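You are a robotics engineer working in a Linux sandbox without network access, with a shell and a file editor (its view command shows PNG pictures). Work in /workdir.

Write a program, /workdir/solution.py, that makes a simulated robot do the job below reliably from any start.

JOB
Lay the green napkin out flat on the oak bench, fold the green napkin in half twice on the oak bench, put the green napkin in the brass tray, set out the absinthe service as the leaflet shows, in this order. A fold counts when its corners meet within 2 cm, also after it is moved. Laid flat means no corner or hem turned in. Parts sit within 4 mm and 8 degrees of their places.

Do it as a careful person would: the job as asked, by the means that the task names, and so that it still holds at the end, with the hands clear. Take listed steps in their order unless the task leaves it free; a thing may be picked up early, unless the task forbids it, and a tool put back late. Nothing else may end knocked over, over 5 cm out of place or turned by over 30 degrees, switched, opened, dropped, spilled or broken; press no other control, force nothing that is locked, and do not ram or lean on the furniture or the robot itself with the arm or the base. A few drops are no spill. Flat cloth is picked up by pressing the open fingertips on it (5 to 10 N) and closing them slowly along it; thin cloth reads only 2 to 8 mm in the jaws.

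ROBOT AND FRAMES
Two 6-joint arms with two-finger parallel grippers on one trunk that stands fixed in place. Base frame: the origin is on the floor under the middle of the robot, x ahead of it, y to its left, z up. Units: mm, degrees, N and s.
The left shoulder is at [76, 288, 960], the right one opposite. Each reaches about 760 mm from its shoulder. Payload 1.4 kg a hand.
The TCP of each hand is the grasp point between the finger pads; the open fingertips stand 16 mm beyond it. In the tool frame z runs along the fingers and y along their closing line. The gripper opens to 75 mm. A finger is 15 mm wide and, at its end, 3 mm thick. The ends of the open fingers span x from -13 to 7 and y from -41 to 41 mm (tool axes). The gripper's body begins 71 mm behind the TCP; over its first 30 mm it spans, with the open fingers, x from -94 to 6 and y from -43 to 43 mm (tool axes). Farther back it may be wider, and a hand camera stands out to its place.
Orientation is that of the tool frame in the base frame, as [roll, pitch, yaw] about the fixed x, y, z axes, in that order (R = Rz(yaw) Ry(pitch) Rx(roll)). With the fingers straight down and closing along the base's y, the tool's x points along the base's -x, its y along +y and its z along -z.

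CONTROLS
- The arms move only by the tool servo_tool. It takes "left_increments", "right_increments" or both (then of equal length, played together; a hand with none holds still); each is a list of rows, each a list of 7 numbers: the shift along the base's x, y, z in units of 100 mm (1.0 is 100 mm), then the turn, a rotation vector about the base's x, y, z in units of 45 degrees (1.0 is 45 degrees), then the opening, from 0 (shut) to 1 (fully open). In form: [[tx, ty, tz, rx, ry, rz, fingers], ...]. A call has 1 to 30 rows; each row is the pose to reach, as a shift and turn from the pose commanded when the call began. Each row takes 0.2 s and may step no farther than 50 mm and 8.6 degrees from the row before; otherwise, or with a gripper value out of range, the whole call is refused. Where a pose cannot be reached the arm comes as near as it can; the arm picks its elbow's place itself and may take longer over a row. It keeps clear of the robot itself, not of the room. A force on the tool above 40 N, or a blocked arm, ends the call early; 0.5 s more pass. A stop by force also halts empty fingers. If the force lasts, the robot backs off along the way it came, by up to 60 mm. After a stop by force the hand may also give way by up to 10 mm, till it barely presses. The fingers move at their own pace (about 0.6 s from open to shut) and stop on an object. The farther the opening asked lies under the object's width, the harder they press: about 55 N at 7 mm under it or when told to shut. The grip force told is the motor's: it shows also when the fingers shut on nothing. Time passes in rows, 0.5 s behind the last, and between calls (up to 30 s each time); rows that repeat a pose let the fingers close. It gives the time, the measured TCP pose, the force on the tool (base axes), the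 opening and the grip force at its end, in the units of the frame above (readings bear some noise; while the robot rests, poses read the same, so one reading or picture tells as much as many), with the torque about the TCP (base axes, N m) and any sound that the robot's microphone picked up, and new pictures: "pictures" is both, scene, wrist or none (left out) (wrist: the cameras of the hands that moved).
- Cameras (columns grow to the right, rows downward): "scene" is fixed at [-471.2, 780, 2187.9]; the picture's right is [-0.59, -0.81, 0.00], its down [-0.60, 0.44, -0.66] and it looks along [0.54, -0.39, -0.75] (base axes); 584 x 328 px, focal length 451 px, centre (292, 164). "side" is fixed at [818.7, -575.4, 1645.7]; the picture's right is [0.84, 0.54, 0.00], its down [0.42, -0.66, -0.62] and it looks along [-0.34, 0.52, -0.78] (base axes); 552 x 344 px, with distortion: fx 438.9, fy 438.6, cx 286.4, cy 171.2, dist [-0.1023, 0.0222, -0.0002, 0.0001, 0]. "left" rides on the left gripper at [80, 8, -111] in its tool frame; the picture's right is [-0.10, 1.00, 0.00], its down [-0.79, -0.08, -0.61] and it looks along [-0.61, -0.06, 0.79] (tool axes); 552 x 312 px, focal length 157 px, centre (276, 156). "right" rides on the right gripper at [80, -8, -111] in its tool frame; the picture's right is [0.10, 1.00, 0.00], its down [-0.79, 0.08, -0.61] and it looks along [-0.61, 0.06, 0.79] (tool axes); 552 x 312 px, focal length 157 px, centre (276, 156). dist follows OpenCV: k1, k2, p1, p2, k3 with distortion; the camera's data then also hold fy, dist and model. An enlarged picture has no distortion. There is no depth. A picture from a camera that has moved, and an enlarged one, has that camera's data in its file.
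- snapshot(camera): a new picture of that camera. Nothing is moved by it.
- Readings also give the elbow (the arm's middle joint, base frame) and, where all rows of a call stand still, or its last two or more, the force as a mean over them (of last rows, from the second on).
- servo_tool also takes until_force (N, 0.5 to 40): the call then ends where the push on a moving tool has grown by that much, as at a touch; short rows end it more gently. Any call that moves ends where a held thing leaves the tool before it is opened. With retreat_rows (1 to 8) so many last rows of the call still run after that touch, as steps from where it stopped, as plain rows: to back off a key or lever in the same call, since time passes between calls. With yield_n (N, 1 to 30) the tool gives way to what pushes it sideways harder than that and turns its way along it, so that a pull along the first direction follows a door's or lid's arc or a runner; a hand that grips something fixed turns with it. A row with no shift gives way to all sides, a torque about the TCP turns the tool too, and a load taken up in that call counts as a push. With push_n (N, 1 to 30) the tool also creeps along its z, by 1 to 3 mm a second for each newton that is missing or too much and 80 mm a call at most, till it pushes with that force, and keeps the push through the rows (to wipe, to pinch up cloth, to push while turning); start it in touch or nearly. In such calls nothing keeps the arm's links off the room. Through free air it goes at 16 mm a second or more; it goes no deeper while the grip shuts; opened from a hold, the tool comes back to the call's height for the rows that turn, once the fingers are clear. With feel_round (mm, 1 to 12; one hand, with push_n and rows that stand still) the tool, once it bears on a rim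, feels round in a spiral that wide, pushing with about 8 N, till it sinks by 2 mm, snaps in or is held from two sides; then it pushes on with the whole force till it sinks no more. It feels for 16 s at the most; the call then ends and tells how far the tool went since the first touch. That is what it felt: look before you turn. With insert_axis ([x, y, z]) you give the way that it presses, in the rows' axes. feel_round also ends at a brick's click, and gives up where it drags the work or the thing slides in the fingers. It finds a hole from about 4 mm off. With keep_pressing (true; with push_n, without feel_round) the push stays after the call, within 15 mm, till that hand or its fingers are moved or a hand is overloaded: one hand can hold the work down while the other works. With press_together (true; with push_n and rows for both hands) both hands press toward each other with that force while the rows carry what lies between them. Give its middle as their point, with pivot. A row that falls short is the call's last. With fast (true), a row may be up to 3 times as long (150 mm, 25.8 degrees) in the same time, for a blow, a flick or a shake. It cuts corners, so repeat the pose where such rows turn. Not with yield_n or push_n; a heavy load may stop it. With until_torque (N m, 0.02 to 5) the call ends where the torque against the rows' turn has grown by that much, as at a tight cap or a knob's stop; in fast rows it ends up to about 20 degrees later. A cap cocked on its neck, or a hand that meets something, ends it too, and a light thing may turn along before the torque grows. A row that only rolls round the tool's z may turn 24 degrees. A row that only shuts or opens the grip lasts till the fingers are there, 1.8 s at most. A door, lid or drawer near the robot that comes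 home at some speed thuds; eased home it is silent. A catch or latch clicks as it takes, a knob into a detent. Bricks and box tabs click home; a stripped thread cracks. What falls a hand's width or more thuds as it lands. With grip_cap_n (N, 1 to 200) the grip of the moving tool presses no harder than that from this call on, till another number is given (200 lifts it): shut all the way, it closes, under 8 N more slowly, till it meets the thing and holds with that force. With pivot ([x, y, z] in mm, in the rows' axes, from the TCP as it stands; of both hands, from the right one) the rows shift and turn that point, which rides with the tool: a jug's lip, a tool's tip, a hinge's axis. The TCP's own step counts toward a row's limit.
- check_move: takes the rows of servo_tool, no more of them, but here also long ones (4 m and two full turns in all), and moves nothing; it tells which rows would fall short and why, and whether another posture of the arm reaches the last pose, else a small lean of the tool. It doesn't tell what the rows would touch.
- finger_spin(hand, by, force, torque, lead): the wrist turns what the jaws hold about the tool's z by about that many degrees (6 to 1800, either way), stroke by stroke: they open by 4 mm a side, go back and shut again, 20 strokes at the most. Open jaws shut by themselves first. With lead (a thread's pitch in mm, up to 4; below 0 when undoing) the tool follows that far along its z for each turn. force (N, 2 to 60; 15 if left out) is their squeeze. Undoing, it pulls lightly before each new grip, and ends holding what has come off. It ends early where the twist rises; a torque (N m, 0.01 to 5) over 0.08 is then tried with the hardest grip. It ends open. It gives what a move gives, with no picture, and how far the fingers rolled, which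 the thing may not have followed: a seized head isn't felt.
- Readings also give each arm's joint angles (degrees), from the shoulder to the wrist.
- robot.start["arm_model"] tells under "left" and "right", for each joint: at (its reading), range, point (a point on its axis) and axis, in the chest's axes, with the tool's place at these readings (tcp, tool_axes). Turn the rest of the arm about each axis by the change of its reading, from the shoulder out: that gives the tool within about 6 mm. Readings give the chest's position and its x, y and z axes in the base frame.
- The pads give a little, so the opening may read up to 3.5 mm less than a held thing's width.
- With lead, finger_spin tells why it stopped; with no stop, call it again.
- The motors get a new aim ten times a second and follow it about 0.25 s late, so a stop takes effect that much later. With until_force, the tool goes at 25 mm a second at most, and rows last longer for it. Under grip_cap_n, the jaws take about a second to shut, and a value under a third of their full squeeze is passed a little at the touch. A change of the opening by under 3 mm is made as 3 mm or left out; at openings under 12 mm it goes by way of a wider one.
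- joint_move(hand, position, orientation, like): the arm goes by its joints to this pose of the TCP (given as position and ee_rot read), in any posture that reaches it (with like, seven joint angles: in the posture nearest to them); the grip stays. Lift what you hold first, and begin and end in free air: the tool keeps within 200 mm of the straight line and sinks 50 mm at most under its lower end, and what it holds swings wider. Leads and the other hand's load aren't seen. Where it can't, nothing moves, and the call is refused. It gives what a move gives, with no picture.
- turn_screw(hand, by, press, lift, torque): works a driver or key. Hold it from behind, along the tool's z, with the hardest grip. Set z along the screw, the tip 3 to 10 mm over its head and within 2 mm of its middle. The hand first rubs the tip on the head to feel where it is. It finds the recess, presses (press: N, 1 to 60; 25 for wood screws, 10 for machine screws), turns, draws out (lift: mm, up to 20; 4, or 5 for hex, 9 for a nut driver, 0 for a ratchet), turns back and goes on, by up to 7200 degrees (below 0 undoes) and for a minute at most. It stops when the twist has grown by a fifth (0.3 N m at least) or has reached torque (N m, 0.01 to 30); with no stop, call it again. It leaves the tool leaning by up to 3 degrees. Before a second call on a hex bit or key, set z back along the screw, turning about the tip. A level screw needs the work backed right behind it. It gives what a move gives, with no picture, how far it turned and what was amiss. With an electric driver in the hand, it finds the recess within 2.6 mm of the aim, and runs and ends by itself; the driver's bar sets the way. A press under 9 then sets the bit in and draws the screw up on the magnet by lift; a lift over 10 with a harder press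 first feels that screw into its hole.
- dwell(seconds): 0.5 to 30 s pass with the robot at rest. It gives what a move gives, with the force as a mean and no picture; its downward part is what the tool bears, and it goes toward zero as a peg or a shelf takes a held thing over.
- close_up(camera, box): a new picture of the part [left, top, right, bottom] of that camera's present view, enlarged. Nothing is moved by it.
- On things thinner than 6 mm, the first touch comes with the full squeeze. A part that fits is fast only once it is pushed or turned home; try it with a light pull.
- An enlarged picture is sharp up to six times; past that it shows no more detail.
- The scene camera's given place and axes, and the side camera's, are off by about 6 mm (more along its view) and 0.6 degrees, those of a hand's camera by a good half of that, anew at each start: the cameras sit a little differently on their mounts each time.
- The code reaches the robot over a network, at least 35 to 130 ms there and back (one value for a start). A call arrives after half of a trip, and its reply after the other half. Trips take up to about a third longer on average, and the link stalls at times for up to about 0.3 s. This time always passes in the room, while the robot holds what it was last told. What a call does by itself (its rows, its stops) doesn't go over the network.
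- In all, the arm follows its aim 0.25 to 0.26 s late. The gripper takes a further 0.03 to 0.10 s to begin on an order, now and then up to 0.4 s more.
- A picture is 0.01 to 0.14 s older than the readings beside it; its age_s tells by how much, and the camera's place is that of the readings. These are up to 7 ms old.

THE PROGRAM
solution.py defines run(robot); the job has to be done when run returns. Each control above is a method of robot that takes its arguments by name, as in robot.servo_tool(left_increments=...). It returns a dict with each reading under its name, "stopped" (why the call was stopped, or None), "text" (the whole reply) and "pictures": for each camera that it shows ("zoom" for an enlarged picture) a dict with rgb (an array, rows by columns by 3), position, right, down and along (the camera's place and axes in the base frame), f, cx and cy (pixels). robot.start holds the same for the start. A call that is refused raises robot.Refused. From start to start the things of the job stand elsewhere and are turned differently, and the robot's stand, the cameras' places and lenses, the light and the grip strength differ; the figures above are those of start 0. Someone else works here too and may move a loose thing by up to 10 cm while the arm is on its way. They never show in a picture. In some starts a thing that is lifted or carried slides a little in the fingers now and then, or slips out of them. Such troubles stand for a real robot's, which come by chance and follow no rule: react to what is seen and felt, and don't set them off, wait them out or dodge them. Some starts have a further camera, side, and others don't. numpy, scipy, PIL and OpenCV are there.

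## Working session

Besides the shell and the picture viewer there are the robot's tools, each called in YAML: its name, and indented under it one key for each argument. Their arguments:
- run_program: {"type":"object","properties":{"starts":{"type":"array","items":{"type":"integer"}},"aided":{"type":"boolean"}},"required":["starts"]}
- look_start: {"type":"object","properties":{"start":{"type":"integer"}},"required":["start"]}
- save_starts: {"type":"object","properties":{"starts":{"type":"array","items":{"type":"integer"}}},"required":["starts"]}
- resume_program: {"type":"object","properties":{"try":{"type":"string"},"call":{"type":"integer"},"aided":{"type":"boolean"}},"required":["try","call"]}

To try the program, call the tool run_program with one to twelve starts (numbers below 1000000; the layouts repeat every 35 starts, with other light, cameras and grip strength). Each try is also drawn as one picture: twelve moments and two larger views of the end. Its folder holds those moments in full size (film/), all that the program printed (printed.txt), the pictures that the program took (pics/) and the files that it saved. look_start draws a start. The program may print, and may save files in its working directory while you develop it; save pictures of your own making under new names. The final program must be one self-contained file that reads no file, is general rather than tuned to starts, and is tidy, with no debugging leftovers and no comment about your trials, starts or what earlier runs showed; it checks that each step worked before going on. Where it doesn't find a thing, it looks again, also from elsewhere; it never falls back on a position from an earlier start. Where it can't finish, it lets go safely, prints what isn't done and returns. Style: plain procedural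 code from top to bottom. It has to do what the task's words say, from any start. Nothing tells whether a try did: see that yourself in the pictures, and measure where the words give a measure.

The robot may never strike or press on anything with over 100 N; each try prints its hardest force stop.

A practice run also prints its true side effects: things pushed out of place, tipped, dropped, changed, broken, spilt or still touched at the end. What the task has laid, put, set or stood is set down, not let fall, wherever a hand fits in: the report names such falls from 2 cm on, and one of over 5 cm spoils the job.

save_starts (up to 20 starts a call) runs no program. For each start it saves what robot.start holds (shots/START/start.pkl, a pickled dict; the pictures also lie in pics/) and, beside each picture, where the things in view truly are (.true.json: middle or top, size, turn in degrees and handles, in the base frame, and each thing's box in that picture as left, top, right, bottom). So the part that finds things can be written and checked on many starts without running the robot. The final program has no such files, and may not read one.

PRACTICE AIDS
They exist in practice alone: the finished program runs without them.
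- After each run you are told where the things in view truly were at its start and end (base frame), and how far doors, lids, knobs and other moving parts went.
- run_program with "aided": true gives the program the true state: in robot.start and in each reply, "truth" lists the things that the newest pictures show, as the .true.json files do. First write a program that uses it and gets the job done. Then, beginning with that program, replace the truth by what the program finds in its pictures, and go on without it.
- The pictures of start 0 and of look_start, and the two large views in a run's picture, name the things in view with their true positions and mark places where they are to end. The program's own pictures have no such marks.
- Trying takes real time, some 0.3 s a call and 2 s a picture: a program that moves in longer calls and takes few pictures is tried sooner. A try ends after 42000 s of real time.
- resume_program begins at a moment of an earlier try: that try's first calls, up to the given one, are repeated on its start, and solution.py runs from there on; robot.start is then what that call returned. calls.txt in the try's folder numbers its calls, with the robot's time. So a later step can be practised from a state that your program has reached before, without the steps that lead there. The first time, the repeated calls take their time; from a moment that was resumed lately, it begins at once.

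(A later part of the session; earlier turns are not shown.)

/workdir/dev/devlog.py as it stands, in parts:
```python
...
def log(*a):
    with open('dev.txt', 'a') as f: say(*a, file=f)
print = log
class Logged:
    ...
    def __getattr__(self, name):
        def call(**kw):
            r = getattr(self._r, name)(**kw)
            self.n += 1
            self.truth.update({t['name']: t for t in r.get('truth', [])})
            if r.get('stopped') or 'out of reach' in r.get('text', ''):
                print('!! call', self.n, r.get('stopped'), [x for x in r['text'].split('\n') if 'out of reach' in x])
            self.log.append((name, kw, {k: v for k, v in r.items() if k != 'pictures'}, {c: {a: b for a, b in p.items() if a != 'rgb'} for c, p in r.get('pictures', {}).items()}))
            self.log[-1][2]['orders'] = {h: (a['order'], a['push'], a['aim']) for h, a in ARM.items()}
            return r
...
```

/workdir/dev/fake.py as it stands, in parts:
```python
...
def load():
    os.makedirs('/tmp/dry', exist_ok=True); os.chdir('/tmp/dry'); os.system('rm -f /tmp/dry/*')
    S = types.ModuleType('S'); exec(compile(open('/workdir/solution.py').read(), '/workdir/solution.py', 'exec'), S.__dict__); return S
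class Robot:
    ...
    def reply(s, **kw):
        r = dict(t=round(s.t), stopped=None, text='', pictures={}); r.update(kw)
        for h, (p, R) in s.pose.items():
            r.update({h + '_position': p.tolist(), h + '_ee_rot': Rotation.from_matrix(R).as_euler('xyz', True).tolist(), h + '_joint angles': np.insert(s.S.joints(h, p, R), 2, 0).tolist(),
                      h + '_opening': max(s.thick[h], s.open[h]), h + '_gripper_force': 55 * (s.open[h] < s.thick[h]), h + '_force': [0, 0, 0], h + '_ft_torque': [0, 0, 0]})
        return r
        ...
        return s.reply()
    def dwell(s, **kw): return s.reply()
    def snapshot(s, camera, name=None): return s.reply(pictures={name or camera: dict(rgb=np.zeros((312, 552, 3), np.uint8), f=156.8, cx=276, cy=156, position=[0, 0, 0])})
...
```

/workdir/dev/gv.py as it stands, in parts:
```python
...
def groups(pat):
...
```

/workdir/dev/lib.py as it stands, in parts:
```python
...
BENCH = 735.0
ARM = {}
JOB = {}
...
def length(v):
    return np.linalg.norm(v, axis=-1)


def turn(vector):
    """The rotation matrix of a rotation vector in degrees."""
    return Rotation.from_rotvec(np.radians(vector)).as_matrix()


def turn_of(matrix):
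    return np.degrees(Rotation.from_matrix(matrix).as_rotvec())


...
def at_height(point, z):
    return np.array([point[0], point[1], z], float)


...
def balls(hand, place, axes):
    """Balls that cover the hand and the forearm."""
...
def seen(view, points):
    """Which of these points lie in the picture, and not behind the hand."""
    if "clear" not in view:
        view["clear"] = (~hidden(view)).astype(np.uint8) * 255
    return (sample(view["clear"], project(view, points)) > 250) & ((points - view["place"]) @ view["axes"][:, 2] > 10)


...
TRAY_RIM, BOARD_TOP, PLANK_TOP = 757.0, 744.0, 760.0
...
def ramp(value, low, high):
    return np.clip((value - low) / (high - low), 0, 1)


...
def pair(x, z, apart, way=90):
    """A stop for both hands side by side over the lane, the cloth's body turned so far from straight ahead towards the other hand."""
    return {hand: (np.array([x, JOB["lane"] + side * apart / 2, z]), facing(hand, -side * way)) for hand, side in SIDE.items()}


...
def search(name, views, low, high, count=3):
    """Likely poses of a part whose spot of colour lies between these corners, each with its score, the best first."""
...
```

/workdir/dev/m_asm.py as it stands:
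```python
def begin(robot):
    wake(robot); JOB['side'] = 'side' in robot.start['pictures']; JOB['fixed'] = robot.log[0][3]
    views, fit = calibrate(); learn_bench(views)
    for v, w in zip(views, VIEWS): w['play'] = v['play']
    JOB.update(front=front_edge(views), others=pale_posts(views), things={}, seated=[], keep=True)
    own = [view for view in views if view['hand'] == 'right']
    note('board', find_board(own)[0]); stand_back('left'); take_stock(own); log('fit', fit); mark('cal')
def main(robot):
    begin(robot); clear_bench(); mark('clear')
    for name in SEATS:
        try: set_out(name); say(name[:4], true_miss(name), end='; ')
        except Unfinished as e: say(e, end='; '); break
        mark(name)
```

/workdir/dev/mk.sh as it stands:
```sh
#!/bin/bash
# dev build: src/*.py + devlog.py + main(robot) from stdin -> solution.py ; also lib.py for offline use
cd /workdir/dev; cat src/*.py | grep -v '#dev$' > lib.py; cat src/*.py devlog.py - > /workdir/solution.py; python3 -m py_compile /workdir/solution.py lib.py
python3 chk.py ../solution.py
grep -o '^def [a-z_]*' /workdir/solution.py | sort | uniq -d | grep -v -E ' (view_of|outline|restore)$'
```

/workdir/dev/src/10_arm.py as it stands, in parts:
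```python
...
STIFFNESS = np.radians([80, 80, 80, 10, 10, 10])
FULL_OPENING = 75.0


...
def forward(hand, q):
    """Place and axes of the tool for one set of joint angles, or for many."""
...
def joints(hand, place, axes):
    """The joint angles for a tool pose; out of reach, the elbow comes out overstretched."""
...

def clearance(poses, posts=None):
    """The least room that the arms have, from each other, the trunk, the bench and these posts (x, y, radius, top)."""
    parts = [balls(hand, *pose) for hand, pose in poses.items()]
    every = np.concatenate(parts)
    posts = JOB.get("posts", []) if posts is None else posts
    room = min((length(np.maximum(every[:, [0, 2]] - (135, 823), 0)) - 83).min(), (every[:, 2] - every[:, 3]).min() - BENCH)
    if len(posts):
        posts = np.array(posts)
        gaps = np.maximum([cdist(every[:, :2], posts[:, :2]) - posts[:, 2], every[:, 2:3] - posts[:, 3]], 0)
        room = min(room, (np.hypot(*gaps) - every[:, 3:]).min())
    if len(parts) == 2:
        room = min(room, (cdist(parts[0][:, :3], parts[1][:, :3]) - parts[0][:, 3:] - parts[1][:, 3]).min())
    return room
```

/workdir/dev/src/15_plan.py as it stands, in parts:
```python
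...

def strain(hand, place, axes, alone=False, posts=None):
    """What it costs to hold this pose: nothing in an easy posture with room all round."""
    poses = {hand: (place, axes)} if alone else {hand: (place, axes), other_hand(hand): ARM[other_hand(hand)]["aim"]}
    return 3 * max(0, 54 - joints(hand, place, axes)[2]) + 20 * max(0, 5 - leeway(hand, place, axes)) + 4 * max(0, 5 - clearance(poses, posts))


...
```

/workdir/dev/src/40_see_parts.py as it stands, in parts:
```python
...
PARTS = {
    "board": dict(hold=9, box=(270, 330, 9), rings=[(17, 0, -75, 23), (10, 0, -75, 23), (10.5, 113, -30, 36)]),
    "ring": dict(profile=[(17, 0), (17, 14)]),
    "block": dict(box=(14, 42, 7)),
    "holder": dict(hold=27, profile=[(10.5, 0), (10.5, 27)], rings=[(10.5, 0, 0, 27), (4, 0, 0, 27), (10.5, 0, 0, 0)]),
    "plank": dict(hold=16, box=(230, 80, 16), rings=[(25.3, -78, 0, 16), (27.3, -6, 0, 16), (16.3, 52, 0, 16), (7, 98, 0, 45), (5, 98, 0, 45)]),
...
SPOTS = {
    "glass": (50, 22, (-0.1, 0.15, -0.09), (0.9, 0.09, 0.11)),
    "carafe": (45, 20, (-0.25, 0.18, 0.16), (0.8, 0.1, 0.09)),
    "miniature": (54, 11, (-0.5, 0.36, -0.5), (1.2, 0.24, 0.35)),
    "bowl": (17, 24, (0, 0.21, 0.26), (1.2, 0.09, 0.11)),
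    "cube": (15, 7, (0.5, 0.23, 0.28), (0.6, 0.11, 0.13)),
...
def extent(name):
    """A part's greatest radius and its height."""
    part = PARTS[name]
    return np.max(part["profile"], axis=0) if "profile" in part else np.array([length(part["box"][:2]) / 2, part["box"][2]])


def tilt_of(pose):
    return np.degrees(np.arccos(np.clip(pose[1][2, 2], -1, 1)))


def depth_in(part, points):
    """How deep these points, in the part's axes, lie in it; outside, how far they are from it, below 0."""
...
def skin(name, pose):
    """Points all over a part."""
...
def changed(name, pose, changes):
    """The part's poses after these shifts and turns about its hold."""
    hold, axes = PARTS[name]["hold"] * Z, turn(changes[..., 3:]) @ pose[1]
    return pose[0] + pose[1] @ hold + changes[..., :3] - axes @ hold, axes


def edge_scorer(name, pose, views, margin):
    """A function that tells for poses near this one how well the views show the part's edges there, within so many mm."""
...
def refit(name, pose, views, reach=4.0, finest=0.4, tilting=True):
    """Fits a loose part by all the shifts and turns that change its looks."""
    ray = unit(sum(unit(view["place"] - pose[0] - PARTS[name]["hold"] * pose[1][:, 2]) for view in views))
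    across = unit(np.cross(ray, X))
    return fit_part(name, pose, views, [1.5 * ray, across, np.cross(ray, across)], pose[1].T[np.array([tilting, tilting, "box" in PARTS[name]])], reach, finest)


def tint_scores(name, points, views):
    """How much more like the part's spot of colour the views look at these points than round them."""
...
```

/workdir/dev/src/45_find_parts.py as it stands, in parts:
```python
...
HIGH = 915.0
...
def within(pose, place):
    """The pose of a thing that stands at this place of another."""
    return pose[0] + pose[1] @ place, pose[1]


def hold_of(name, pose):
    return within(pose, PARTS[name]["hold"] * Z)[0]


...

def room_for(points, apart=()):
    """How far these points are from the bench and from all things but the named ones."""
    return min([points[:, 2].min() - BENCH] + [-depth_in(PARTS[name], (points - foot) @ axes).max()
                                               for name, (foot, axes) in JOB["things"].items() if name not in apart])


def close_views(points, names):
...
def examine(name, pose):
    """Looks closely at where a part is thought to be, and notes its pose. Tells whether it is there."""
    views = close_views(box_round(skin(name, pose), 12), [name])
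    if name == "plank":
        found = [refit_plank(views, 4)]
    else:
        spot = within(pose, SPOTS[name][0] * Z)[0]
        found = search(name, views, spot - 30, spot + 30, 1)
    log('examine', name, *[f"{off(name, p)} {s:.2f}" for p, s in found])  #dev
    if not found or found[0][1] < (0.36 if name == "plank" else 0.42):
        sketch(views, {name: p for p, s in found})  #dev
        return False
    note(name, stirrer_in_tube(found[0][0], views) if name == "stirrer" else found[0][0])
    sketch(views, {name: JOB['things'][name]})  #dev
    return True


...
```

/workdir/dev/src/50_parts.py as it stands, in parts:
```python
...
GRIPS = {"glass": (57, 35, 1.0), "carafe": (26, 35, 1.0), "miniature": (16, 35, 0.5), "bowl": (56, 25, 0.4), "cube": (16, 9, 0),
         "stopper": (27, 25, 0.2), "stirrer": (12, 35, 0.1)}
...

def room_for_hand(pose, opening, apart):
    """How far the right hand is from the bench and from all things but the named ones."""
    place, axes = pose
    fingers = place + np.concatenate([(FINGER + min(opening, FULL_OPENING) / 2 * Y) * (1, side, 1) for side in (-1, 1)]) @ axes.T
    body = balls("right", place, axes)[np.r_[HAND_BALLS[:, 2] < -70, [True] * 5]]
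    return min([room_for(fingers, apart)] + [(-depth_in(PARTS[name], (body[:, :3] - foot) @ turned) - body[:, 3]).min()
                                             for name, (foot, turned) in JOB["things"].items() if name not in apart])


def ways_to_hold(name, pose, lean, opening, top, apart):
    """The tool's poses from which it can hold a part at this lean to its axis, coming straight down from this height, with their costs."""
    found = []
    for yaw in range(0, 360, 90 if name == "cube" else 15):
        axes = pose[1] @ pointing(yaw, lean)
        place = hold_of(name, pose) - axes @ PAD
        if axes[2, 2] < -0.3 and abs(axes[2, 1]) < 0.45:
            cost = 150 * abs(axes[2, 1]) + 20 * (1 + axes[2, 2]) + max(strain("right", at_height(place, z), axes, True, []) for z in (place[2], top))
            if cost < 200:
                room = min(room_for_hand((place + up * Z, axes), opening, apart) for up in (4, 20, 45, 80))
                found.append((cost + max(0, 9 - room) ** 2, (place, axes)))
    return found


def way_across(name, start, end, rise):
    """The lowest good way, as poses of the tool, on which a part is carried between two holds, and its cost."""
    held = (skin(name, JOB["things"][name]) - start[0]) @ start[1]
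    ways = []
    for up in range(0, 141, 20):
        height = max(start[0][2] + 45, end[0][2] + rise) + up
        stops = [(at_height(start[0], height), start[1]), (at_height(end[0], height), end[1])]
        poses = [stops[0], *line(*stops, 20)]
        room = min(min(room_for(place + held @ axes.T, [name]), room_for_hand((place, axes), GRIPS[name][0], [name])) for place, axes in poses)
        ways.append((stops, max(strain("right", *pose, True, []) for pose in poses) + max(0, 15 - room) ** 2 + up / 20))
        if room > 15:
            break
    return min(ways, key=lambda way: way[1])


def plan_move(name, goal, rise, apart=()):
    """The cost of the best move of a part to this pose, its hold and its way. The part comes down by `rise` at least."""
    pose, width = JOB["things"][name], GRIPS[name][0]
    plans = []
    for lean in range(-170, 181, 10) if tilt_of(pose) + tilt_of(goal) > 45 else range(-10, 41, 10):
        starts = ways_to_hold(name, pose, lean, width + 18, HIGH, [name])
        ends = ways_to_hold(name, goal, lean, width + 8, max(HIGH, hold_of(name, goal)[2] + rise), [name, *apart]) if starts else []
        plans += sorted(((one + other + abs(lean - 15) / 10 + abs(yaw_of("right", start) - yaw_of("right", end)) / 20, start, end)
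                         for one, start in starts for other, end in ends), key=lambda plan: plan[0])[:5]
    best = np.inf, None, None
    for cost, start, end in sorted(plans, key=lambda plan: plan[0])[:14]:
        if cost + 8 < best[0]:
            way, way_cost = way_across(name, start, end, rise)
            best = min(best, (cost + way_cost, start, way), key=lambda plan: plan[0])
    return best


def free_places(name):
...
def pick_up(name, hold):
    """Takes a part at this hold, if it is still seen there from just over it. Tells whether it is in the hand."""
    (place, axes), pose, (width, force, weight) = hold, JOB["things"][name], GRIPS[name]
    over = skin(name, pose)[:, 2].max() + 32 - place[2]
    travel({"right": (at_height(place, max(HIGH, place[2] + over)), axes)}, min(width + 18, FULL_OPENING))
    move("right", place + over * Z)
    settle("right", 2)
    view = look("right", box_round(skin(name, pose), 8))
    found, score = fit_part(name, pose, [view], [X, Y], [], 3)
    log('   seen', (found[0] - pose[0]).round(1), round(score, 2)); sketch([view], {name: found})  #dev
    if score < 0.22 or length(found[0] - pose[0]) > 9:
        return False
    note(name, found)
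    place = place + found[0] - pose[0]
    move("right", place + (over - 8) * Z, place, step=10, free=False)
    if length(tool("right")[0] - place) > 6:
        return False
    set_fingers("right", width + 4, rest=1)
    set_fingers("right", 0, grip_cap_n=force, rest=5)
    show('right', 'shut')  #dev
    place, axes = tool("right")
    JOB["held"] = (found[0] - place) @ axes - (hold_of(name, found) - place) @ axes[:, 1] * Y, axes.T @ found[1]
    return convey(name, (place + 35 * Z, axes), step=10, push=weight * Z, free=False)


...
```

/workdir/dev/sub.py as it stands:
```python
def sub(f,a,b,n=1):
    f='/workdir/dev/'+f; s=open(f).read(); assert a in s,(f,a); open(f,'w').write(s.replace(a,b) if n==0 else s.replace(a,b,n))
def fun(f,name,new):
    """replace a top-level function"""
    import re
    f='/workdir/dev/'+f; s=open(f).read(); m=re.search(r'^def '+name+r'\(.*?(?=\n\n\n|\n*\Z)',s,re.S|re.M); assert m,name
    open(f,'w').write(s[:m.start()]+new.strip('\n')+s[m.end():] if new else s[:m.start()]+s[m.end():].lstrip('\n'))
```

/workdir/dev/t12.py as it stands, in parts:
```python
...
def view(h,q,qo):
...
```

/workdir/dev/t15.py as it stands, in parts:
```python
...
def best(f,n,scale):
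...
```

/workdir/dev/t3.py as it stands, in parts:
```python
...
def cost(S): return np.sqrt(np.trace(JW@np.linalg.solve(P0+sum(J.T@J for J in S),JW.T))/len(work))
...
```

run_program:
  starts: [345]
  aided: true

```text
start 345: the program ran to its end; ended at 17 s after 182 calls; force stops 0; side effects: none; picture: runs/092_start345/film.png
truly, at the start (base frame, mm): green napkin middle [451.0, 54.0, 758.0], its own corners [[386.0, 65.0, 736.0], [438.0, -54.0, 736.0], [450.0, 75.0, 801.0], [472.0, 169.0, 738.0]], 18% lying open; oak bench top [537.0, 170.0, 735.0], turned -90.0 degrees; linen tray top [368.0, 274.0, 739.0], turned -71.0 degrees; walnut serving plank middle [471.0, -315.0, 766.0], turned -91.0 degrees; reservoir glass middle [326.0, -209.0, 789.0], turned -71.0 degrees; small carafe middle [359.0, -363.0, 800.0], turned -89.0 degrees; absinthe miniature middle [281.0, -425.0, 784.0], turned -91.0 degrees; dripper bowl middle [207.0, -414.0, 756.0], turned -19.0 degrees; absinthe sugar cube middle [196.0, -277.0, 752.0], turned 18.0 degrees; carafe stopper middle [245.0, -206.0, 759.0], turned 0.0 degrees; stirrer middle [325.0, -427.0, 803.0], turned -91.0 degrees; absinthe board middle [356.0, -314.0, 753.0], turned -91.0 degrees; brass tray middle [368.0, 274.0, 746.0], turned -71.0 degrees
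truly, at the end (base frame, mm): green napkin middle [451.0, 54.0, 758.0], its own corners [[386.0, 65.0, 736.0], [438.0, -54.0, 736.0], [450.0, 75.0, 801.0], [472.0, 169.0, 738.0]], 18% lying open; oak bench top [537.0, 170.0, 735.0], turned -90.0 degrees; linen tray top [368.0, 274.0, 739.0], turned -71.0 degrees; walnut serving plank middle [471.0, -315.0, 766.0], turned -91.0 degrees; reservoir glass middle [326.0, -209.0, 789.0], turned -71.0 degrees; small carafe middle [359.0, -363.0, 800.0], turned -89.0 degrees; absinthe miniature middle [281.0, -425.0, 784.0], turned -91.0 degrees; dripper bowl middle [207.0, -414.0, 756.0], turned -19.0 degrees; absinthe sugar cube middle [196.0, -277.0, 752.0], turned 18.0 degrees; carafe stopper middle [245.0, -206.0, 759.0], turned 0.0 degrees; stirrer middle [325.0, -427.0, 803.0], turned -91.0 degrees; absinthe board middle [356.0, -314.0, 753.0], turned -91.0 degrees; brass tray middle [368.0, 274.0, 746.0], turned -71.0 degrees; small wooden bin middle [658.0, -342.0, 772.0], turned -74.0 degrees
```

```bash
cd /workdir/runs/092_start345; python3 -c "
import pickle
D=pickle.load(open('cm.pkl','rb'))
for k in (0,72,74): print(D[k][:2],D[k][3][:700],'\n')
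"
```

```text
(-170, 755) right hand would fall short: row 10, 11, 12, 13, 14, 15, 16, 17, 18, 19, 20, 21, 22, 23, 24, 25, 26 (row 10: the arm would meet the robot's body; short by 5.0 mm and 0.0 degrees; no clear posture reaches the last pose from here) 

(-290, 755) right hand would fall short: row 14, 15, 16, 17, 18, 19, 20, 21, 22, 23, 24, 25, 26 (row 14: the arm would meet the robot's body; short by 3.0 mm and 0.0 degrees; no clear posture reaches the last pose from here) 

(-290, 755) right hand would fall short: row 24, 25, 26 (row 24: the arm would meet the robot's body; short by 8.0 mm and 0.0 degrees; no clear posture reaches the last pose from here; it does with the tool turned by [0.0, 30.0, 0.0] degrees about the base axes) 
```

```bash
cd /workdir/dev; cat > t46.py <<'E'
import pickle,re,numpy as np,lib as L
from scipy.optimize import least_squares
D=pickle.load(open('/workdir/runs/092_start345/cm.pkl','rb')); xs=[330]+list(range(260,135,-5)); P=[]; out=[]
for y,z,R,t in D:
    m=re.search(r'\(row (\d+): ([^;]*); short by ([\d.]+)',t)
    if m and 'body' in m[2] and int(m[1])>1: x=xs[int(m[1])-1]+2.5; P.append((np.array([x,y,z]),R)); out.append(f'{x:.0f}')
    else: out.append(' ok' if not m else '  -')
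for k in range(0,180,30): print(D[k][:2],' | '.join(' '.join(out[j:j+6]) for j in range(k,k+30,6)))
def old(p,R):
    b=L.balls('right',p,R); return (L.length(np.maximum(b[:,[0,2]]-(135,823),0))-83).min()
o=np.array([old(*p) for p in P]); print('old',np.percentile(o,[0,10,50,90,100]).round())
def res(x,n):
    B=x[2:].reshape(n,4); return np.array([(L.length(np.maximum((p+B[:,:3]@R.T)[:,[0,2]]-x[:2],0))-B[:,3]).min() for p,R in P])
rng=np.random.default_rng(0); best=None
for n in (3,4,5):
  for k in range(6):
    x0=np.r_[135,823,np.c_[rng.uniform(-60,80,n),rng.uniform(-10,10,n),rng.uniform(-130,0,n),np.full(n,50)].ravel()]
    f=least_squares(lambda x:np.r_[res(x,n),(x[:2]-[135,823])*3,x[3::4]*.3],x0,loss='soft_l1',max_nfev=60)
    if best is None or f.cost<best[0].cost: best=f,n
  f,m=best; print(m,f.cost.round(),f.x[2:].reshape(m,4).round().tolist(),np.percentile(res(f.x,m),[0,10,50,90,100]).round())
E
python3 t46.py
```

```text
(-170, 755) 222 252 198 192 222   - | 188 262 172 162 252 262 | 198 262 182 172 248 188 | 222 238 202 192 222 222 | 262 262 242 218 262 262
(-170, 830) 212 232 208 202 218   - | 182 198 188 188 188 182 | 192 208 192 192 188 198 | 212 238 202 202 212 218 | 228 262 208 198 232 262
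(-290, 755) 238 252 218 198 232   - | 212 262 192 182 212 242 | 202 262 152 142 262 262 | 212 262 192 182 228 212 | 238 258 218 198 238 232
(-290, 830) 218 252 208 202 238   - | 202 222 202 198 212 202 | 228 242 182 178 172 188 | 202 222 202 198 202 212 | 218 252 208 202 218 238
(-410, 755) 262 258 238 212 238 262 | 222 242 202 192 202 222 | 188 262 158 142 158 258 | 188 262 172 162 188 182 | 222 238 198 192 222 222
(-410, 830) 228 262 208 198 238 232 | 212 232 202 202 218 212 | 148 158 158 162 188 202 | 182 198 188 188 182 188 | 212 232 208 202 212 218
old [-68. -44. -23. -14.  25.]
3 427.0 [[-55.0, 3.0, -58.0, 90.0], [22.0, -2.0, -219.0, 126.0], [398.0, -23.0, 338.0, -0.0]] [-21.  -5.   0.   4.  24.]
4 409.0 [[252.0, 34.0, 176.0, 0.0], [175.0, -85.0, -0.0, 0.0], [-56.0, 3.0, -56.0, 90.0], [50.0, 29.0, -180.0, 76.0]] [-22.  -4.  -0.   3.  20.]
4 409.0 [[252.0, 34.0, 176.0, 0.0], [175.0, -85.0, -0.0, 0.0], [-56.0, 3.0, -56.0, 90.0], [50.0, 29.0, -180.0, 76.0]] [-22.  -4.  -0.   3.  20.]
```

```bash
cd /workdir/dev; sed -i '/^for k in range(0,180/,$d' t46.py; cat >> t46.py <<'E'
def parts(x,p,R):
    pts=p+np.array([[x[0],0,x[1]],[x[0],0,(x[1]-170)/2],[-44,0,-170],[x[2],-8,x[3]]])@R.T; r=np.array([0,0,x[11],x[4]])
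    box=L.length(np.maximum(np.c_[pts[:,0]-x[5],abs(pts[:,1])-x[12],pts[:,2]-x[6]],0))-x[7]-r
    col=np.hypot(np.maximum(L.length(pts[:,:2]-[60,-300])-x[10],0),np.maximum(pts[:,2]-x[8],0))-x[9]-r
    return np.r_[box,col]
def res(x): return np.array([parts(x,p,R).min() for p,R in P if p[0]<260])
rng=np.random.default_rng(0); fs=[]
for k in range(12):
    x0=np.array([-44,-58,80,-111,-20,135,823,83,940,60,50,0,500.])+rng.normal(0,10,13)
    fs.append(least_squares(lambda x:np.r_[res(x),(x-x0)*.03],x0,loss='soft_l1',max_nfev=60))
for f in sorted(fs,key=lambda f:f.cost)[:3]: print(f.cost.round(),f.x.round().tolist(),np.percentile(res(f.x),[0,5,10,50,90,95,100]).round(),np.bincount([parts(f.x,p,R).argmin() for p,R in P if p[0]<260]))
E
python3 t46.py
```

```text
6.0 [-18.0, -41.0, 64.0, -129.0, -0.0, 245.0, 874.0, 0.0, 953.0, 43.0, 34.0, -0.0, 477.0] [-0. -0. -0. -0. -0. -0.  0.] [153   0   0   4]
6.0 [-18.0, -40.0, 42.0, -113.0, -0.0, 246.0, 874.0, 0.0, 941.0, 35.0, 53.0, -5.0, 503.0] [-0. -0. -0. -0. -0. -0.  0.] [152   0   0   4   0   0   0   1]
6.0 [2.0, -34.0, 86.0, -110.0, -34.0, 256.0, 864.0, 0.0, 933.0, 41.0, 42.0, 0.0, 477.0] [-0. -0. -0. -0.  0.  0.  0.] [156   0   0   0   0   0   0   1]
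```

```bash
cd /workdir/dev; sed -i 's/pts\[:,0\]-x\[5\]/pts[:,0]-135/; s/-x\[10\],0)/,0)/; s/abs(pts\[:,1\])-x\[12\]/abs(pts[:,1])-x[12]+150/' t46.py; python3 t46.py
```

```text
1024.0 [-35.0, -48.0, 91.0, -122.0, -54.0, 136.0, 839.0, 95.0, 951.0, 112.0, 37.0, -7.0, 553.0] [-32. -21. -14.   0.   9.  13.  18.] [137   8   0   8   0   0   0   4]
1025.0 [-35.0, -48.0, 91.0, -122.0, -53.0, 145.0, 839.0, 95.0, 951.0, 112.0, 53.0, 4.0, 553.0] [-32. -21. -14.   0.   9.  13.  18.] [137   8   0   8   0   0   0   4]
1025.0 [-35.0, -48.0, 90.0, -123.0, -53.0, 138.0, 839.0, 95.0, 960.0, 112.0, 63.0, 4.0, 553.0] [-32. -21. -14.   0.   9.  13.  18.] [137   8   0   8   0   0   0   4]
```

```bash
cd /workdir/dev; python3 - <<'E'
from sub import *
sub('src/10_arm.py','def clearance(poses, posts=None):','def clearance(poses, posts=None, berth=83):')
sub('src/10_arm.py','every[:, [0, 2]] - (135, 823), 0)) - 83)','every[:, [0, 2]] - TRUNK, 0)) - berth)')
sub('src/10_arm.py','FULL_OPENING = 75.0','FULL_OPENING = 75.0\nTRUNK = (135, 823)  # its front and its top')
sub('src/15_plan.py','alone=False, posts=None):','alone=False, posts=None, berth=83):'); sub('src/15_plan.py','clearance(poses, posts))','clearance(poses, posts, berth))')
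f='src/45_find_parts.py'
fun(f,'room_for','''
def room_for(points, apart=()):
    """How far these points are from the bench, the trunk and all things but the named ones."""
    return min(points[:, 2].min() - BENCH, (points[:, [0, 2]] - TRUNK).max(1).min(),
               *(-depth_in(PARTS[name], (points - foot) @ axes).max() for name, (foot, axes) in JOB["things"].items() if name not in apart))
''')
sub(f,'''        found = search(name, views, spot - 30, spot + 30, 1)''','''        found = search(name, views, spot - 30, spot + 30, 1, [pose])''')
f='src/40_see_parts.py'
fun(f,'search','''
def first_guesses(name, spot, views):
    """The few best of all the ways in which a part may stand or lie with its spot of colour about there."""
    height, radius = SPOTS[name][:2]
    stands = [turn(yaw * Z) for yaw in ((0, 30, 60) if name == "cube" else (0,))]
    if spot[2] < BOARD_TOP + extent(name)[0] + 30:
        stands += [turn(180 * X)] * (name in ("bowl", "stopper"))
        stands += [turn(yaw * Z) @ turn((25 if name in ("bowl", "cube") else 88) * Y) for yaw in range(0, 360, 15)]
    guesses = []
    for axes in stands:
        pose = spot - height * axes[:, 2], axes
        drops = np.array([BENCH, BOARD_TOP, PLANK_TOP - 8, PLANK_TOP]) - skin(name, pose)[:, 2].min()
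        drops = drops[abs(drops) < 35] if drops[-1] > -25 else np.arange(-15, 16, 5)
        if len(drops):
            shifts = np.stack(np.meshgrid(*[np.arange(-max(12, radius), max(12, radius) + 1, 4)] * 2, drops, 0, 0, 0), -1).reshape(-1, 6)
            scores = edge_scorer(name, pose, views, 2.5)(*changed(name, pose, shifts))
            guesses.append((scores.max() + (abs(axes[2, 2]) > 0.99), changed(name, pose, shifts[scores.argmax()])))
    return [pose for _, pose in sorted(guesses, key=lambda guess: -guess[0])[:5]]


def search(name, views, low, high, count=3, guesses=()):
    """Likely poses of a part whose spot of colour lies between these corners, each with its score, the best first."""
    grid = np.stack(np.meshgrid(*map(np.arange, low, high, np.clip(SPOTS[name][1], 6, 9) * np.array([1, 1, 1.5])), indexing="ij"), -1)
    tints = tint_scores(name, grid, views)
    peaks = (tints == ndimage.maximum_filter(tints, (7, 7, 11))) & (tints > 0.55 * tints.max())
    found = []
    for tint, *spot in sorted(np.c_[tints[peaks], grid[peaks]].tolist(), reverse=True)[:count]:
        near = sorted((view for view in views if seen(view, np.array([spot]))[0]), key=lambda view: length(spot - view["place"]))[:6]
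        finest = 0.3 + 0.5 * length(spot - near[0]["place"]) / near[0]["f"]
        fits = [refit(name, pose, near, 3, finest, finest < 0.8 or 10 < tilt_of(pose) < 170) for pose in [*guesses, *first_guesses(name, spot, near)]]
        found += sorted(((pose, score + 0.3 * tint - 0.04 * ramp(tilt_of(pose), 0, 30) - 0.2 * ramp(skin(name, pose)[:, 2].min(), BENCH - 6, BENCH - 20))
                         for pose, score in fits), key=lambda fit: -fit[1])[:1]
    return sorted(found, key=lambda fit: -fit[1])
''')
f='src/50_parts.py'
sub(f,'''max(strain("right", at_height(place, z), axes, True, []) for z in (place[2], top))
            if cost < 200:
                room = min(room_for_hand((place + up * Z, axes), opening, apart) for up in (4, 20, 45, 80))
                found.append((cost + max(0, 9 - room) ** 2, (place, axes)))
    return found
''','''max(strain("right", at_height(place, z), axes, True, [], 55) for z in (place[2], top))
            if cost < 200:
                room = min(room_for_hand((place + up * Z, axes), opening, apart) for up in (4, 20, 45, 80))
                sight = np.linspace(place, place + 35 * Z + axes @ ARM["right"]["mount"][0], 20)
                found.append((cost + max(0, 9 - room) ** 2 + 3 * max(0, 8 - room_for(sight, apart)), (place, axes)))
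    return found


def is_allowed(pose):
    """Whether the robot lets its right hand come down to this pose, which near its trunk only it can tell."""
    if pose[0][0] > 275:
        return True
    place, axes = forward("right", ARM["right"]["order"])
    stops = [np.array([330, pose[0][1], HIGH]), pose[0] + 60 * Z, pose[0] - 5 * X]
    places, all_axes = forward("right", [joints("right", stop, pose[1]) - ARM["right"]["offset"] for stop in stops])
    rows = np.c_[(places - place) / 100, turn_of(all_axes @ axes.T) / 45, np.ones(3)]
    return "fall short" not in JOB["robot"].check_move(right_increments=rows.tolist())["text"]
''')
sub(f,'''max(strain("right", *pose, True, []) for pose in poses)''','''max(strain("right", *pose, True, [], 55) for pose in poses)''')
fun(f,'plan_move','''
def plan_move(name, goal, rise, apart=()):
    """The cost of the best move of a part to this pose, its hold and its way. The part comes down by `rise` at least."""
    pose, width = JOB["things"][name], GRIPS[name][0]
    pairs, plans = [], [(np.inf, None, None)]
    for lean in range(-170, 181, 10) if tilt_of(pose) + tilt_of(goal) > 45 else range(-30, 41, 10):
        starts = ways_to_hold(name, pose, lean, width + 16, HIGH, [name])
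        ends = ways_to_hold(name, goal, lean, width + 8, max(HIGH, hold_of(name, goal)[2] + rise), [name, *apart]) if starts else []
        for start_cost, start in starts if ends else []:
            costs = [cost + length(turn_of(end[1] @ start[1].T)) / 20 for cost, end in ends]
            pairs.append((start_cost + min(costs) + abs(lean - 15) / 10, start, ends[np.argmin(costs)][1]))
    for cost, start, end in sorted(pairs, key=lambda pair: pair[0]):
        if len(plans) < 15 and cost + 8 < min(400, *(plan[0] for plan in plans)) and is_allowed(start) and is_allowed(end):
            way, way_cost = way_across(name, start, end, rise)
            plans.append((cost + way_cost, start, way))
    return min(plans, key=lambda plan: plan[0])
''')
sub(f,'min(width + 18, FULL_OPENING)','min(width + 16 + (width > 50), FULL_OPENING)'.replace(' + (width > 50)',''))
sub('fake.py','    def dwell(','    def check_move(s, **kw): return s.reply()\n    def dwell(')
sub('devlog.py',"if r.get('stopped') or 'out of reach' in r.get('text', ''):","if name != 'check_move' and (r.get('stopped') or 'out of reach' in r.get('text', '')):")
E
./mk.sh < m_asm.py; python3 -c "
import pickle
D=pickle.load(open('/workdir/runs/092_start345/cm.pkl','rb')); print({t[:60] for *_,t in D if 'fall short' not in t})"; grep -h -m1 -i "check_move" ../runs/0[0-4]*/printed.txt | head -3
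cat > t47.py <<'E'
import sys,time; from gv import *
np.set_printoptions(precision=1,suppress=True)
for pat in sys.argv[1:]:
  for d in sorted(glob.glob('/workdir/runs/'+pat+'*')):
    D=pickle.load(open(d+'/log.pkl','rb')); L.JOB.update(list(D['states'].values())[0][2]); done=set(); print(d[-3:],end=' ')
    for p,vs in groups(d.split('/')[-1]):
        if len(vs)!=2 or len(p)!=1 or list(p)[0] in done|{'plank'}: continue
        n=list(p)[0]; done.add(n); t=vs[0]['truth'][n]; t0=time.time(); spot=L.within(L.JOB['things'][n],L.SPOTS[n][0]*L.Z)[0]
        for q,s in L.search(n,vs,spot-30,spot+30,1): print(n[:4],(q[0]+q[1][:,2]*L.extent(n)[1]/2-t['centre']).round().astype(int),f"t{L.tilt_of(q):.0f}/{t['tilt']} {s:.2f} {time.time()-t0:.0f}s",end='; ')
    print()
E
python3 t47.py 091
```

```text
set()
319 glas [ 4  1 -3] t86/87 0.46 1s; 
324 glas [9 3 2] t0/0 0.59 0s; cara [9 5 1] t0/0 0.59 0s; bowl [6 4 3] t24/24 0.65 1s; 
330 glas [ 7 -5 -4] t86/87 0.50 1s; 
332 glas [ 4 11 -1] t86/86 0.51 1s; 
342 glas [1 3 1] t0/0 0.62 0s; cara [1 7 1] t0/0 0.68 0s; stop [-2  6  3] t178/180 0.61 0s; 
345 glas [-10 -11   1] t1/0 0.60 0s; cara [-16 -12   1] t0/0 0.71 0s; mini [-21  -8   0] t0/0 0.57 0s; bowl [-21  -5   1] t1/0 0.83 1s; 
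```

```bash
cd /workdir/dev; sed -i 's/return "fall short" not in/return "hand would fall short: row" not in/' src/50_parts.py; sed -i 's/else 0.42)/else 0.39)/' src/45_find_parts.py; ./mk.sh < m_asm.py; rm -rf ../runs/08[1-9]*/pics ../runs/09[12]*/pics
```

```text
(no output)
```

run_program:
  starts: [324,330,342,345]
  aided: true

```text
start 324: the program ran to its end; ended at 509 s after 269 calls; force stops 0; side effects: none; picture: runs/093_start324/film.png
truly, at the start (base frame, mm): green napkin middle [499.0, 154.0, 758.0], its own corners [[436.0, 165.0, 736.0], [488.0, 46.0, 736.0], [492.0, 159.0, 806.0], [510.0, 276.0, 736.0]], 18% lying open; oak bench top [587.0, 270.0, 735.0], turned -90.0 degrees; linen tray top [419.0, 517.0, 739.0], turned -100.0 degrees; walnut serving plank middle [503.0, -206.0, 766.0], turned -88.0 degrees; reservoir glass middle [273.0, -221.0, 789.0], turned -71.0 degrees; small carafe middle [397.0, -163.0, 800.0], turned 52.0 degrees; absinthe miniature middle [409.0, -300.0, 784.0], turned -5.0 degrees; dripper bowl middle [314.0, -70.0, 754.0], turned -103.0 degrees; absinthe sugar cube middle [224.0, -132.0, 752.0], turned -5.0 degrees; carafe stopper middle [268.0, -304.0, 759.0], turned 106.0 degrees; stirrer middle [363.0, -326.0, 803.0], turned -88.0 degrees; absinthe board middle [388.0, -211.0, 753.0], turned -88.0 degrees
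truly, at the end (base frame, mm): green napkin middle [499.0, 154.0, 758.0], its own corners [[436.0, 165.0, 736.0], [488.0, 46.0, 736.0], [492.0, 159.0, 806.0], [510.0, 276.0, 736.0]], 18% lying open; oak bench top [587.0, 270.0, 735.0], turned -90.0 degrees; linen tray top [419.0, 517.0, 739.0], turned -100.0 degrees; walnut serving plank middle [503.0, -206.0, 766.0], turned -88.0 degrees; reservoir glass middle [502.0, -129.0, 797.0], turned -68.0 degrees; small carafe middle [504.0, -200.0, 808.0], turned 55.0 degrees; absinthe miniature middle [506.0, -259.0, 792.0], turned -1.0 degrees; dripper bowl middle [502.0, -129.0, 843.0], turned -83.0 degrees; absinthe sugar cube middle [204.0, -128.0, 743.0], turned 167.0 degrees; carafe stopper middle [268.0, -304.0, 759.0], turned 106.0 degrees; stirrer middle [363.0, -326.0, 803.0], turned -88.0 degrees; absinthe board middle [388.0, -211.0, 753.0], turned -88.0 degrees; small wooden bin middle [800.0, -213.0, 772.0], turned -62.0 degrees; brass tray middle [419.0, 517.0, 746.0], turned -100.0 degrees
glas [ 2 -1  0]t0; cara [1 0 0]t0; mini [1 0 0]t0; bowl [0 0 0]t0; there is no way to take the cube;

start 330: the program ran to its end; ended at 219 s after 108 calls; force stops 0; side effects: none; picture: runs/093_start330/film.png
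truly, at the start (base frame, mm): green napkin middle [449.0, 4.0, 758.0], its own corners [[386.0, 15.0, 736.0], [438.0, -104.0, 736.0], [442.0, 9.0, 806.0], [460.0, 126.0, 736.0]], 18% lying open; oak bench top [537.0, 120.0, 735.0], turned -90.0 degrees; linen tray top [352.0, 366.0, 739.0], turned -99.0 degrees; walnut serving plank middle [484.0, -396.0, 766.0], turned 90.0 degrees; reservoir glass middle [411.0, -159.0, 761.0], turned -166.0 degrees; small carafe middle [348.0, -381.0, 800.0], turned 120.0 degrees; absinthe miniature middle [199.0, -177.0, 750.0], turned -179.0 degrees; dripper bowl middle [270.0, -280.0, 756.0], turned -90.0 degrees; absinthe sugar cube middle [204.0, -309.0, 752.0], turned -35.0 degrees; carafe stopper middle [210.0, -396.0, 759.0], turned 121.0 degrees; stirrer middle [315.0, -479.0, 804.0], turned -90.0 degrees; absinthe board middle [345.0, -365.0, 753.0], turned -90.0 degrees; small wooden bin middle [668.0, -365.0, 772.0], turned -58.0 degrees; brass tray middle [352.0, 366.0, 746.0], turned -99.0 degrees
truly, at the end (base frame, mm): green napkin middle [449.0, 4.0, 755.0], its own corners [[385.0, 14.0, 736.0], [436.0, -104.0, 736.0], [450.0, 23.0, 801.0], [460.0, 126.0, 736.0]], 19% lying open; oak bench top [537.0, 120.0, 735.0], turned -90.0 degrees; linen tray top [352.0, 366.0, 739.0], turned -99.0 degrees; walnut serving plank middle [484.0, -396.0, 766.0], turned 90.0 degrees; reservoir glass middle [362.0, -291.0, 789.0], turned 106.0 degrees; small carafe middle [348.0, -381.0, 800.0], turned 120.0 degrees; absinthe miniature middle [199.0, -177.0, 750.0], turned -179.0 degrees; dripper bowl middle [270.0, -280.0, 756.0], turned -90.0 degrees; absinthe sugar cube middle [204.0, -309.0, 752.0], turned -35.0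 degrees; carafe stopper middle [210.0, -396.0, 759.0], turned 121.0 degrees; stirrer middle [315.0, -479.0, 804.0], turned -90.0 degrees; brass tray middle [352.0, 366.0, 746.0], turned -99.0 degrees; absinthe board middle [345.0, -365.0, 753.0], turned -90.0 degrees; small wooden bin middle [668.0, -365.0, 772.0], turned -58.0 degrees; teal t-shirt middle [533.0, 644.0, 783.0], its own corners (two of the hem, then the upper outer ends) [[541.0, 550.0, 743.0], [513.0, 654.0, 741.0], [662.0, 564.0, 751.0], [473.0, 575.0, 740.0]], the middle of its top edge [565.0, 755.0, 743.0], 12% lying open
ot); clear_bench(); mark('clear')
                  ~~~~~~~~~~~^^
  File "solution.py", line 2375, in clear_bench
    locate(name)
    ~~~~~~^^^^^^
  File "solution.py", line 2044, in locate
    raise Unfinished(f"the {name} is not to be seen")
<run_path>.Unfinished: the miniature is not to be seen

start 342: the program ran to its end; ended at 570 s after 254 calls; force stops 0; side effects: none; picture: runs/093_start342/film.png
truly, at the start (base frame, mm): green napkin middle [499.0, 104.0, 758.0], its own corners [[436.0, 115.0, 736.0], [488.0, -4.0, 736.0], [492.0, 109.0, 806.0], [510.0, 226.0, 736.0]], 18% lying open; oak bench top [587.0, 220.0, 735.0], turned -90.0 degrees; linen tray top [421.0, 426.0, 739.0], turned -103.0 degrees; walnut serving plank middle [515.0, -254.0, 766.0], turned -89.0 degrees; reservoir glass middle [260.0, -373.0, 789.0], turned -162.0 degrees; small carafe middle [414.0, -246.0, 800.0], turned -89.0 degrees; absinthe miniature middle [252.0, -254.0, 784.0], turned -124.0 degrees; dripper bowl middle [408.0, -168.0, 756.0], turned -14.0 degrees; absinthe sugar cube middle [353.0, -321.0, 752.0], turned -43.0 degrees; carafe stopper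 middle [285.0, -72.0, 750.0], turned 121.0 degrees; stirrer middle [372.0, -370.0, 803.0], turned -89.0 degrees; absinthe board middle [400.0, -256.0, 753.0], turned -89.0 degrees; brass tray middle [421.0, 426.0, 746.0], turned -103.0 degrees
truly, at the end (base frame, mm): 
the glass did not go into its seat;

start 345: the program ran to its end; ended at 550 s after 288 calls; force stops 0; side effects: none; picture: runs/093_start345/film.png
truly, at the start (base frame, mm): green napkin middle [451.0, 54.0, 758.0], its own corners [[386.0, 65.0, 736.0], [438.0, -54.0, 736.0], [450.0, 75.0, 801.0], [472.0, 169.0, 738.0]], 18% lying open; oak bench top [537.0, 170.0, 735.0], turned -90.0 degrees; linen tray top [368.0, 274.0, 739.0], turned -71.0 degrees; walnut serving plank middle [471.0, -315.0, 766.0], turned -91.0 degrees; reservoir glass middle [326.0, -209.0, 789.0], turned -71.0 degrees; small carafe middle [359.0, -363.0, 800.0], turned -89.0 degrees; absinthe miniature middle [281.0, -425.0, 784.0], turned -91.0 degrees; dripper bowl middle [207.0, -414.0, 756.0], turned -19.0 degrees; absinthe sugar cube middle [196.0, -277.0, 752.0], turned 18.0 degrees; carafe stopper middle [245.0, -206.0, 759.0], turned 0.0 degrees; stirrer middle [325.0, -427.0, 803.0], turned -91.0 degrees; absinthe board middle [356.0, -314.0, 753.0], turned -91.0 degrees; brass tray middle [368.0, 274.0, 746.0], turned -71.0 degrees
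truly, at the end (base frame, mm): green napkin middle [451.0, 54.0, 758.0], its own corners [[386.0, 65.0, 736.0], [438.0, -54.0, 736.0], [450.0, 75.0, 801.0], [472.0, 169.0, 738.0]], 18% lying open; oak bench top [537.0, 170.0, 735.0], turned -90.0 degrees; linen tray top [368.0, 274.0, 739.0], turned -71.0 degrees; walnut serving plank middle [471.0, -315.0, 766.0], turned -91.0 degrees; reservoir glass middle [474.0, -238.0, 797.0], turned -74.0 degrees; small carafe middle [470.0, -309.0, 808.0], turned -92.0 degrees; absinthe miniature middle [471.0, -368.0, 792.0], turned -94.0 degrees; dripper bowl middle [207.0, -414.0, 756.0], turned -19.0 degrees; absinthe sugar cube middle [196.0, -277.0, 752.0], turned 18.0 degrees; carafe stopper middle [245.0, -206.0, 759.0], turned 0.0 degrees; stirrer middle [325.0, -427.0, 803.0], turned -91.0 degrees; absinthe board middle [356.0, -314.0, 753.0], turned -91.0 degrees; brass tray middle [368.0, 274.0, 746.0], turned -71.0 degrees
glas [ 2 -1  0]t0; cara [-1  0  0]t0; mini [ 1 -1  0]t0; the bowl did not go into its seat;
```

```bash
cd /workdir/runs; F='^(open|== mark|stock|   hover|   TRUE)'; echo 324; grep -v -E "$F" 093_start324/dev.txt | tail -16| cut -c1-170; echo 330;  grep -v -E "$F" 093_start330/dev.txt | cut -c1-170; echo 342; grep -v -E "$F" 093_start342/dev.txt | head -34| cut -c1-170; echo 345; grep -v -E "$F" 093_start345/dev.txt | tail -6| cut -c1-170
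```

```text
324
shut #201 t=383.3 right p=[ 325.9 -137.9  770. ] miss=[ 0.7 -1.8 -0.4] r=0.1 F=[-1.0, -0.1, 2.0] open=55.6 gf=23.7
   held [-0.2 -0.1 -0.2] 0.63 [ 8.2  8.7 -0.2] t1/0
   base [-0.3  0.3  0. ] 0.45 [ 7.3  8.5 -2.2] t0/0
   down [ 2.5 -1.6  3.6] [-0.1, 1.2, 2.6]
seated? bowl [1.4 1.  0.8] 0.9 0.58
!! call 222 None ["right hand out of reach, approached as far as the arm can: row 11 (row 11: the arm would meet the robot's body; short by 6.0 mm and 1.0 degrees)"]
examine cube [ 6.   4.4 -1.3] t2/0 0.72
== plan cube 14 right lean 10 body->-4 cam->176 q=[ 35.  29. 127.  32.  84.  38.] right lean 10 body->-86 cam->94 q=[ 14.  47.  61.  70.  80. 100.] 890
   seen [3.7 0.  0. ] 0.59
examine plank [9.6 6.7 5.1] t0/0 0.47
examine cube [ 1.6 14.4 27.9] t22/90 0.35
examine cube [ 9.6 -4.2  3.1] t51/90 0.34
examine cube [333.8  17.3  70.5] t15/90 0.34
examine cube [327.   62.2   9.4] t26/90 0.42
== plan cube 999
== park cube 999
330
fit 0.9197663096397274
examine glass [ 6.9 -4.7 -4. ] t86/87 0.50
== park glass 24 [ 370. -296.  742.] 0 right lean 26 body->100 cam->-80 q=[ 39.  55.  82.  56. 112. -58.] right lean 60 body->150 cam->150 q=[ 19.  -5. 160. -23. 131.  30
   seen [-1.4  3.   0. ] 0.39
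shut #59 t=127.2 right p=[ 411.8 -133.   767.4] miss=[ 0.3  0.5 -0. ] r=0.2 F=[-0.1, -0.4, 1.9] open=54.7 gf=31.0
   held [-0.2  0.1 -0.2] 0.38 [ 9.  -6.2  0.2] t1/1
examine glass [ 4.2 -5.2 -0.6] t1/0 0.67
examine carafe [ 2.7 -5.7  0.1] t1/0 0.69
examine miniature [ 4.2 -3.4  1.2] t91/90 0.32
!! call 99 None ["right hand out of reach, approached as far as the arm can: row 11 (row 11: the arm would meet the robot's body; short by 5.0 mm and 4.0 degrees)"]
examine miniature [ 5.6 -3.7  1.9] t91/90 0.18
!! call 101 None ["right hand out of reach, approached as far as the arm can: row 1 (row 1: the arm would meet the robot's body; short by 19.0 mm and 3.0 degrees)"]
examine miniature [ -5.5 -18.5  28. ] t103/90 0.11
examine miniature [279.  101.8   5.1] t107/90 0.15
Traceback (most recent call last):
  File "solution.py", line 2434, in run
    main(robot)
    ~~~~^^^^^^^
  File "solution.py", line 2539, in main
    begin(robot); clear_bench(); mark('clear')
                  ~~~~~~~~~~~^^
  File "solution.py", line 2375, in clear_bench
    locate(name)
    ~~~~~~^^^^^^
  File "solution.py", line 2044, in locate
    raise Unfinished(f"the {name} is not to be seen")
<run_path>.Unfinished: the miniature is not to be seen

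342
fit 0.9249747219413549
examine glass [0.9 3.1 0.9] t0/0 0.59
examine carafe [0.2 6.4 0.7] t0/0 0.68
examine stopper [-1.8  5.2  2.8] t178/180 0.62
== park stopper 240 [ 330. -202.  757.] 90 right lean 49 body->123 cam->-56 q=[ 69.  64.  86.  64. 127. -43.] right lean 40 body->-90 cam->-90 q=[  8.  16. 135.  23.  50.
   seen [0.  2.6 0. ] 0.61
!! call 65 None ["right hand out of reach, approached as far as the arm can: row 2 (row 2: the arm would meet the robot's body; short by 4.0 mm and 0.0 degrees)"]
examine stopper [-1.4  7.2  1.1] t178/180 0.63
== park stopper 256 [ 330. -202.  757.] 90 right lean 49 body->123 cam->-56 q=[ 70.  65.  85.  64. 127. -43.] right lean 40 body->-90 cam->-90 q=[  8.  16. 135.  23.  50.
   seen [-0.6 -0.2  0. ] 0.62
examine stopper [-1.6  6.9  1.4] t179/180 0.64
== park stopper 213 [ 333. -331.  757.] 90 right lean 40 body->-75 cam->103 q=[ 20.  40. 135.   2.  50.  98.] right lean 50 body->90 cam->90 q=[ 11.  18. 125.  50. 139. 1
   seen [ 0.6 -0.4  0. ] 0.56
examine stopper [-3.1  5.1  2.1] t179/180 0.60
== park stopper 232 [ 330. -202.  757.] 90 right lean 50 body->125 cam->-53 q=[ 70.  64.  88.  62. 129. -44.] right lean 40 body->-90 cam->-90 q=[  8.  16. 135.  23.  50.
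!! call 106 None ["right hand out of reach, approached as far as the arm can: row 4 (row 4: the arm would meet the robot's body; short by 9.0 mm and 1.0 degrees)"]
!! call 107 None ["right hand out of reach, approached as far as the arm can: row 1 (row 1: the arm would meet the robot's body; short by 8.0 mm and 2.0 degrees)"]
!! call 108 None ["right hand out of reach, approached as far as the arm can: row 1 (row 1: the arm would meet the robot's body; short by 9.0 mm and 3.0 degrees)"]
!! call 109 None ["right hand out of reach, approached as far as the arm can: row 1 (row 1: the arm would meet the robot's body; short by 9.0 mm and 3.0 degrees)"]
   seen [2.  1.2 0. ] 0.62
!! call 111 None ["right hand out of reach, approached as far as the arm can: row 1 (row 1: the arm would meet the robot's body; short by 20.0 mm and 3.0 degrees)"]
examine plank [2.7 7.7 1.2] t0/0 0.58
examine glass [ 3.   5.6 -0.5] t2/0 0.56
== plan glass 7 right lean 20 body->-165 cam->-165 q=[-22.  -9. 151.  22.  78. -35.] right lean 20 body->-164 cam->-164 q=[16. 37. 62. 62. 90. -0.] 955
   seen [-0.6  0.   0. ] 0.47
examine plank [ 3.5  8.3 -1.1] t0/0 0.57
examine glass [4.1 7.  0.5] t0/0 0.64
== plan glass 7 right lean 20 body->-165 cam->-165 q=[-21.  -9. 151.  22.  78. -35.] right lean 20 body->-164 cam->-164 q=[16. 37. 62. 61. 90. -0.] 953
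   seen [-1.6 -1.2  0. ] 0.44
examine plank [ 3.6  8.  -1.6] t0/0 0.56
examine glass [4.3 6.9 0.3] t0/0 0.66
== plan glass 7 right lean 20 body->-165 cam->-165 q=[-21.  -9. 151.  22.  78. -35.] right lean 20 body->-164 cam->-164 q=[16. 37. 62. 61. 90. -0.] 952
   seen [-1.8 -1.   0. ] 0.45
examine plank [ 3.4  8.  -1.3] t0/0 0.56
345
== plan bowl 13 right lean 0 body->-180 cam->-180 q=[-35.   9. 150.  21.  90. -36.] right lean 0 body->-180 cam->177 q=[ 6. 40. 67. 73. 90.  9.] 906
   seen [-1.2 -7.9  0. ] 0.09
examine plank [-15.2 -15.3   1.2] t0/0 0.51
examine bowl [-20.8  -4.8   0.7] t1/0 0.82
== plan bowl 13 right lean 0 body->-180 cam->-180 q=[-35.   9. 150.  21.  90. -36.] right lean 0 body->-180 cam->177 q=[ 6. 40. 67. 73. 90.  9.] 906
   seen [ 0.2 -0.4  0. ] 0.09
```

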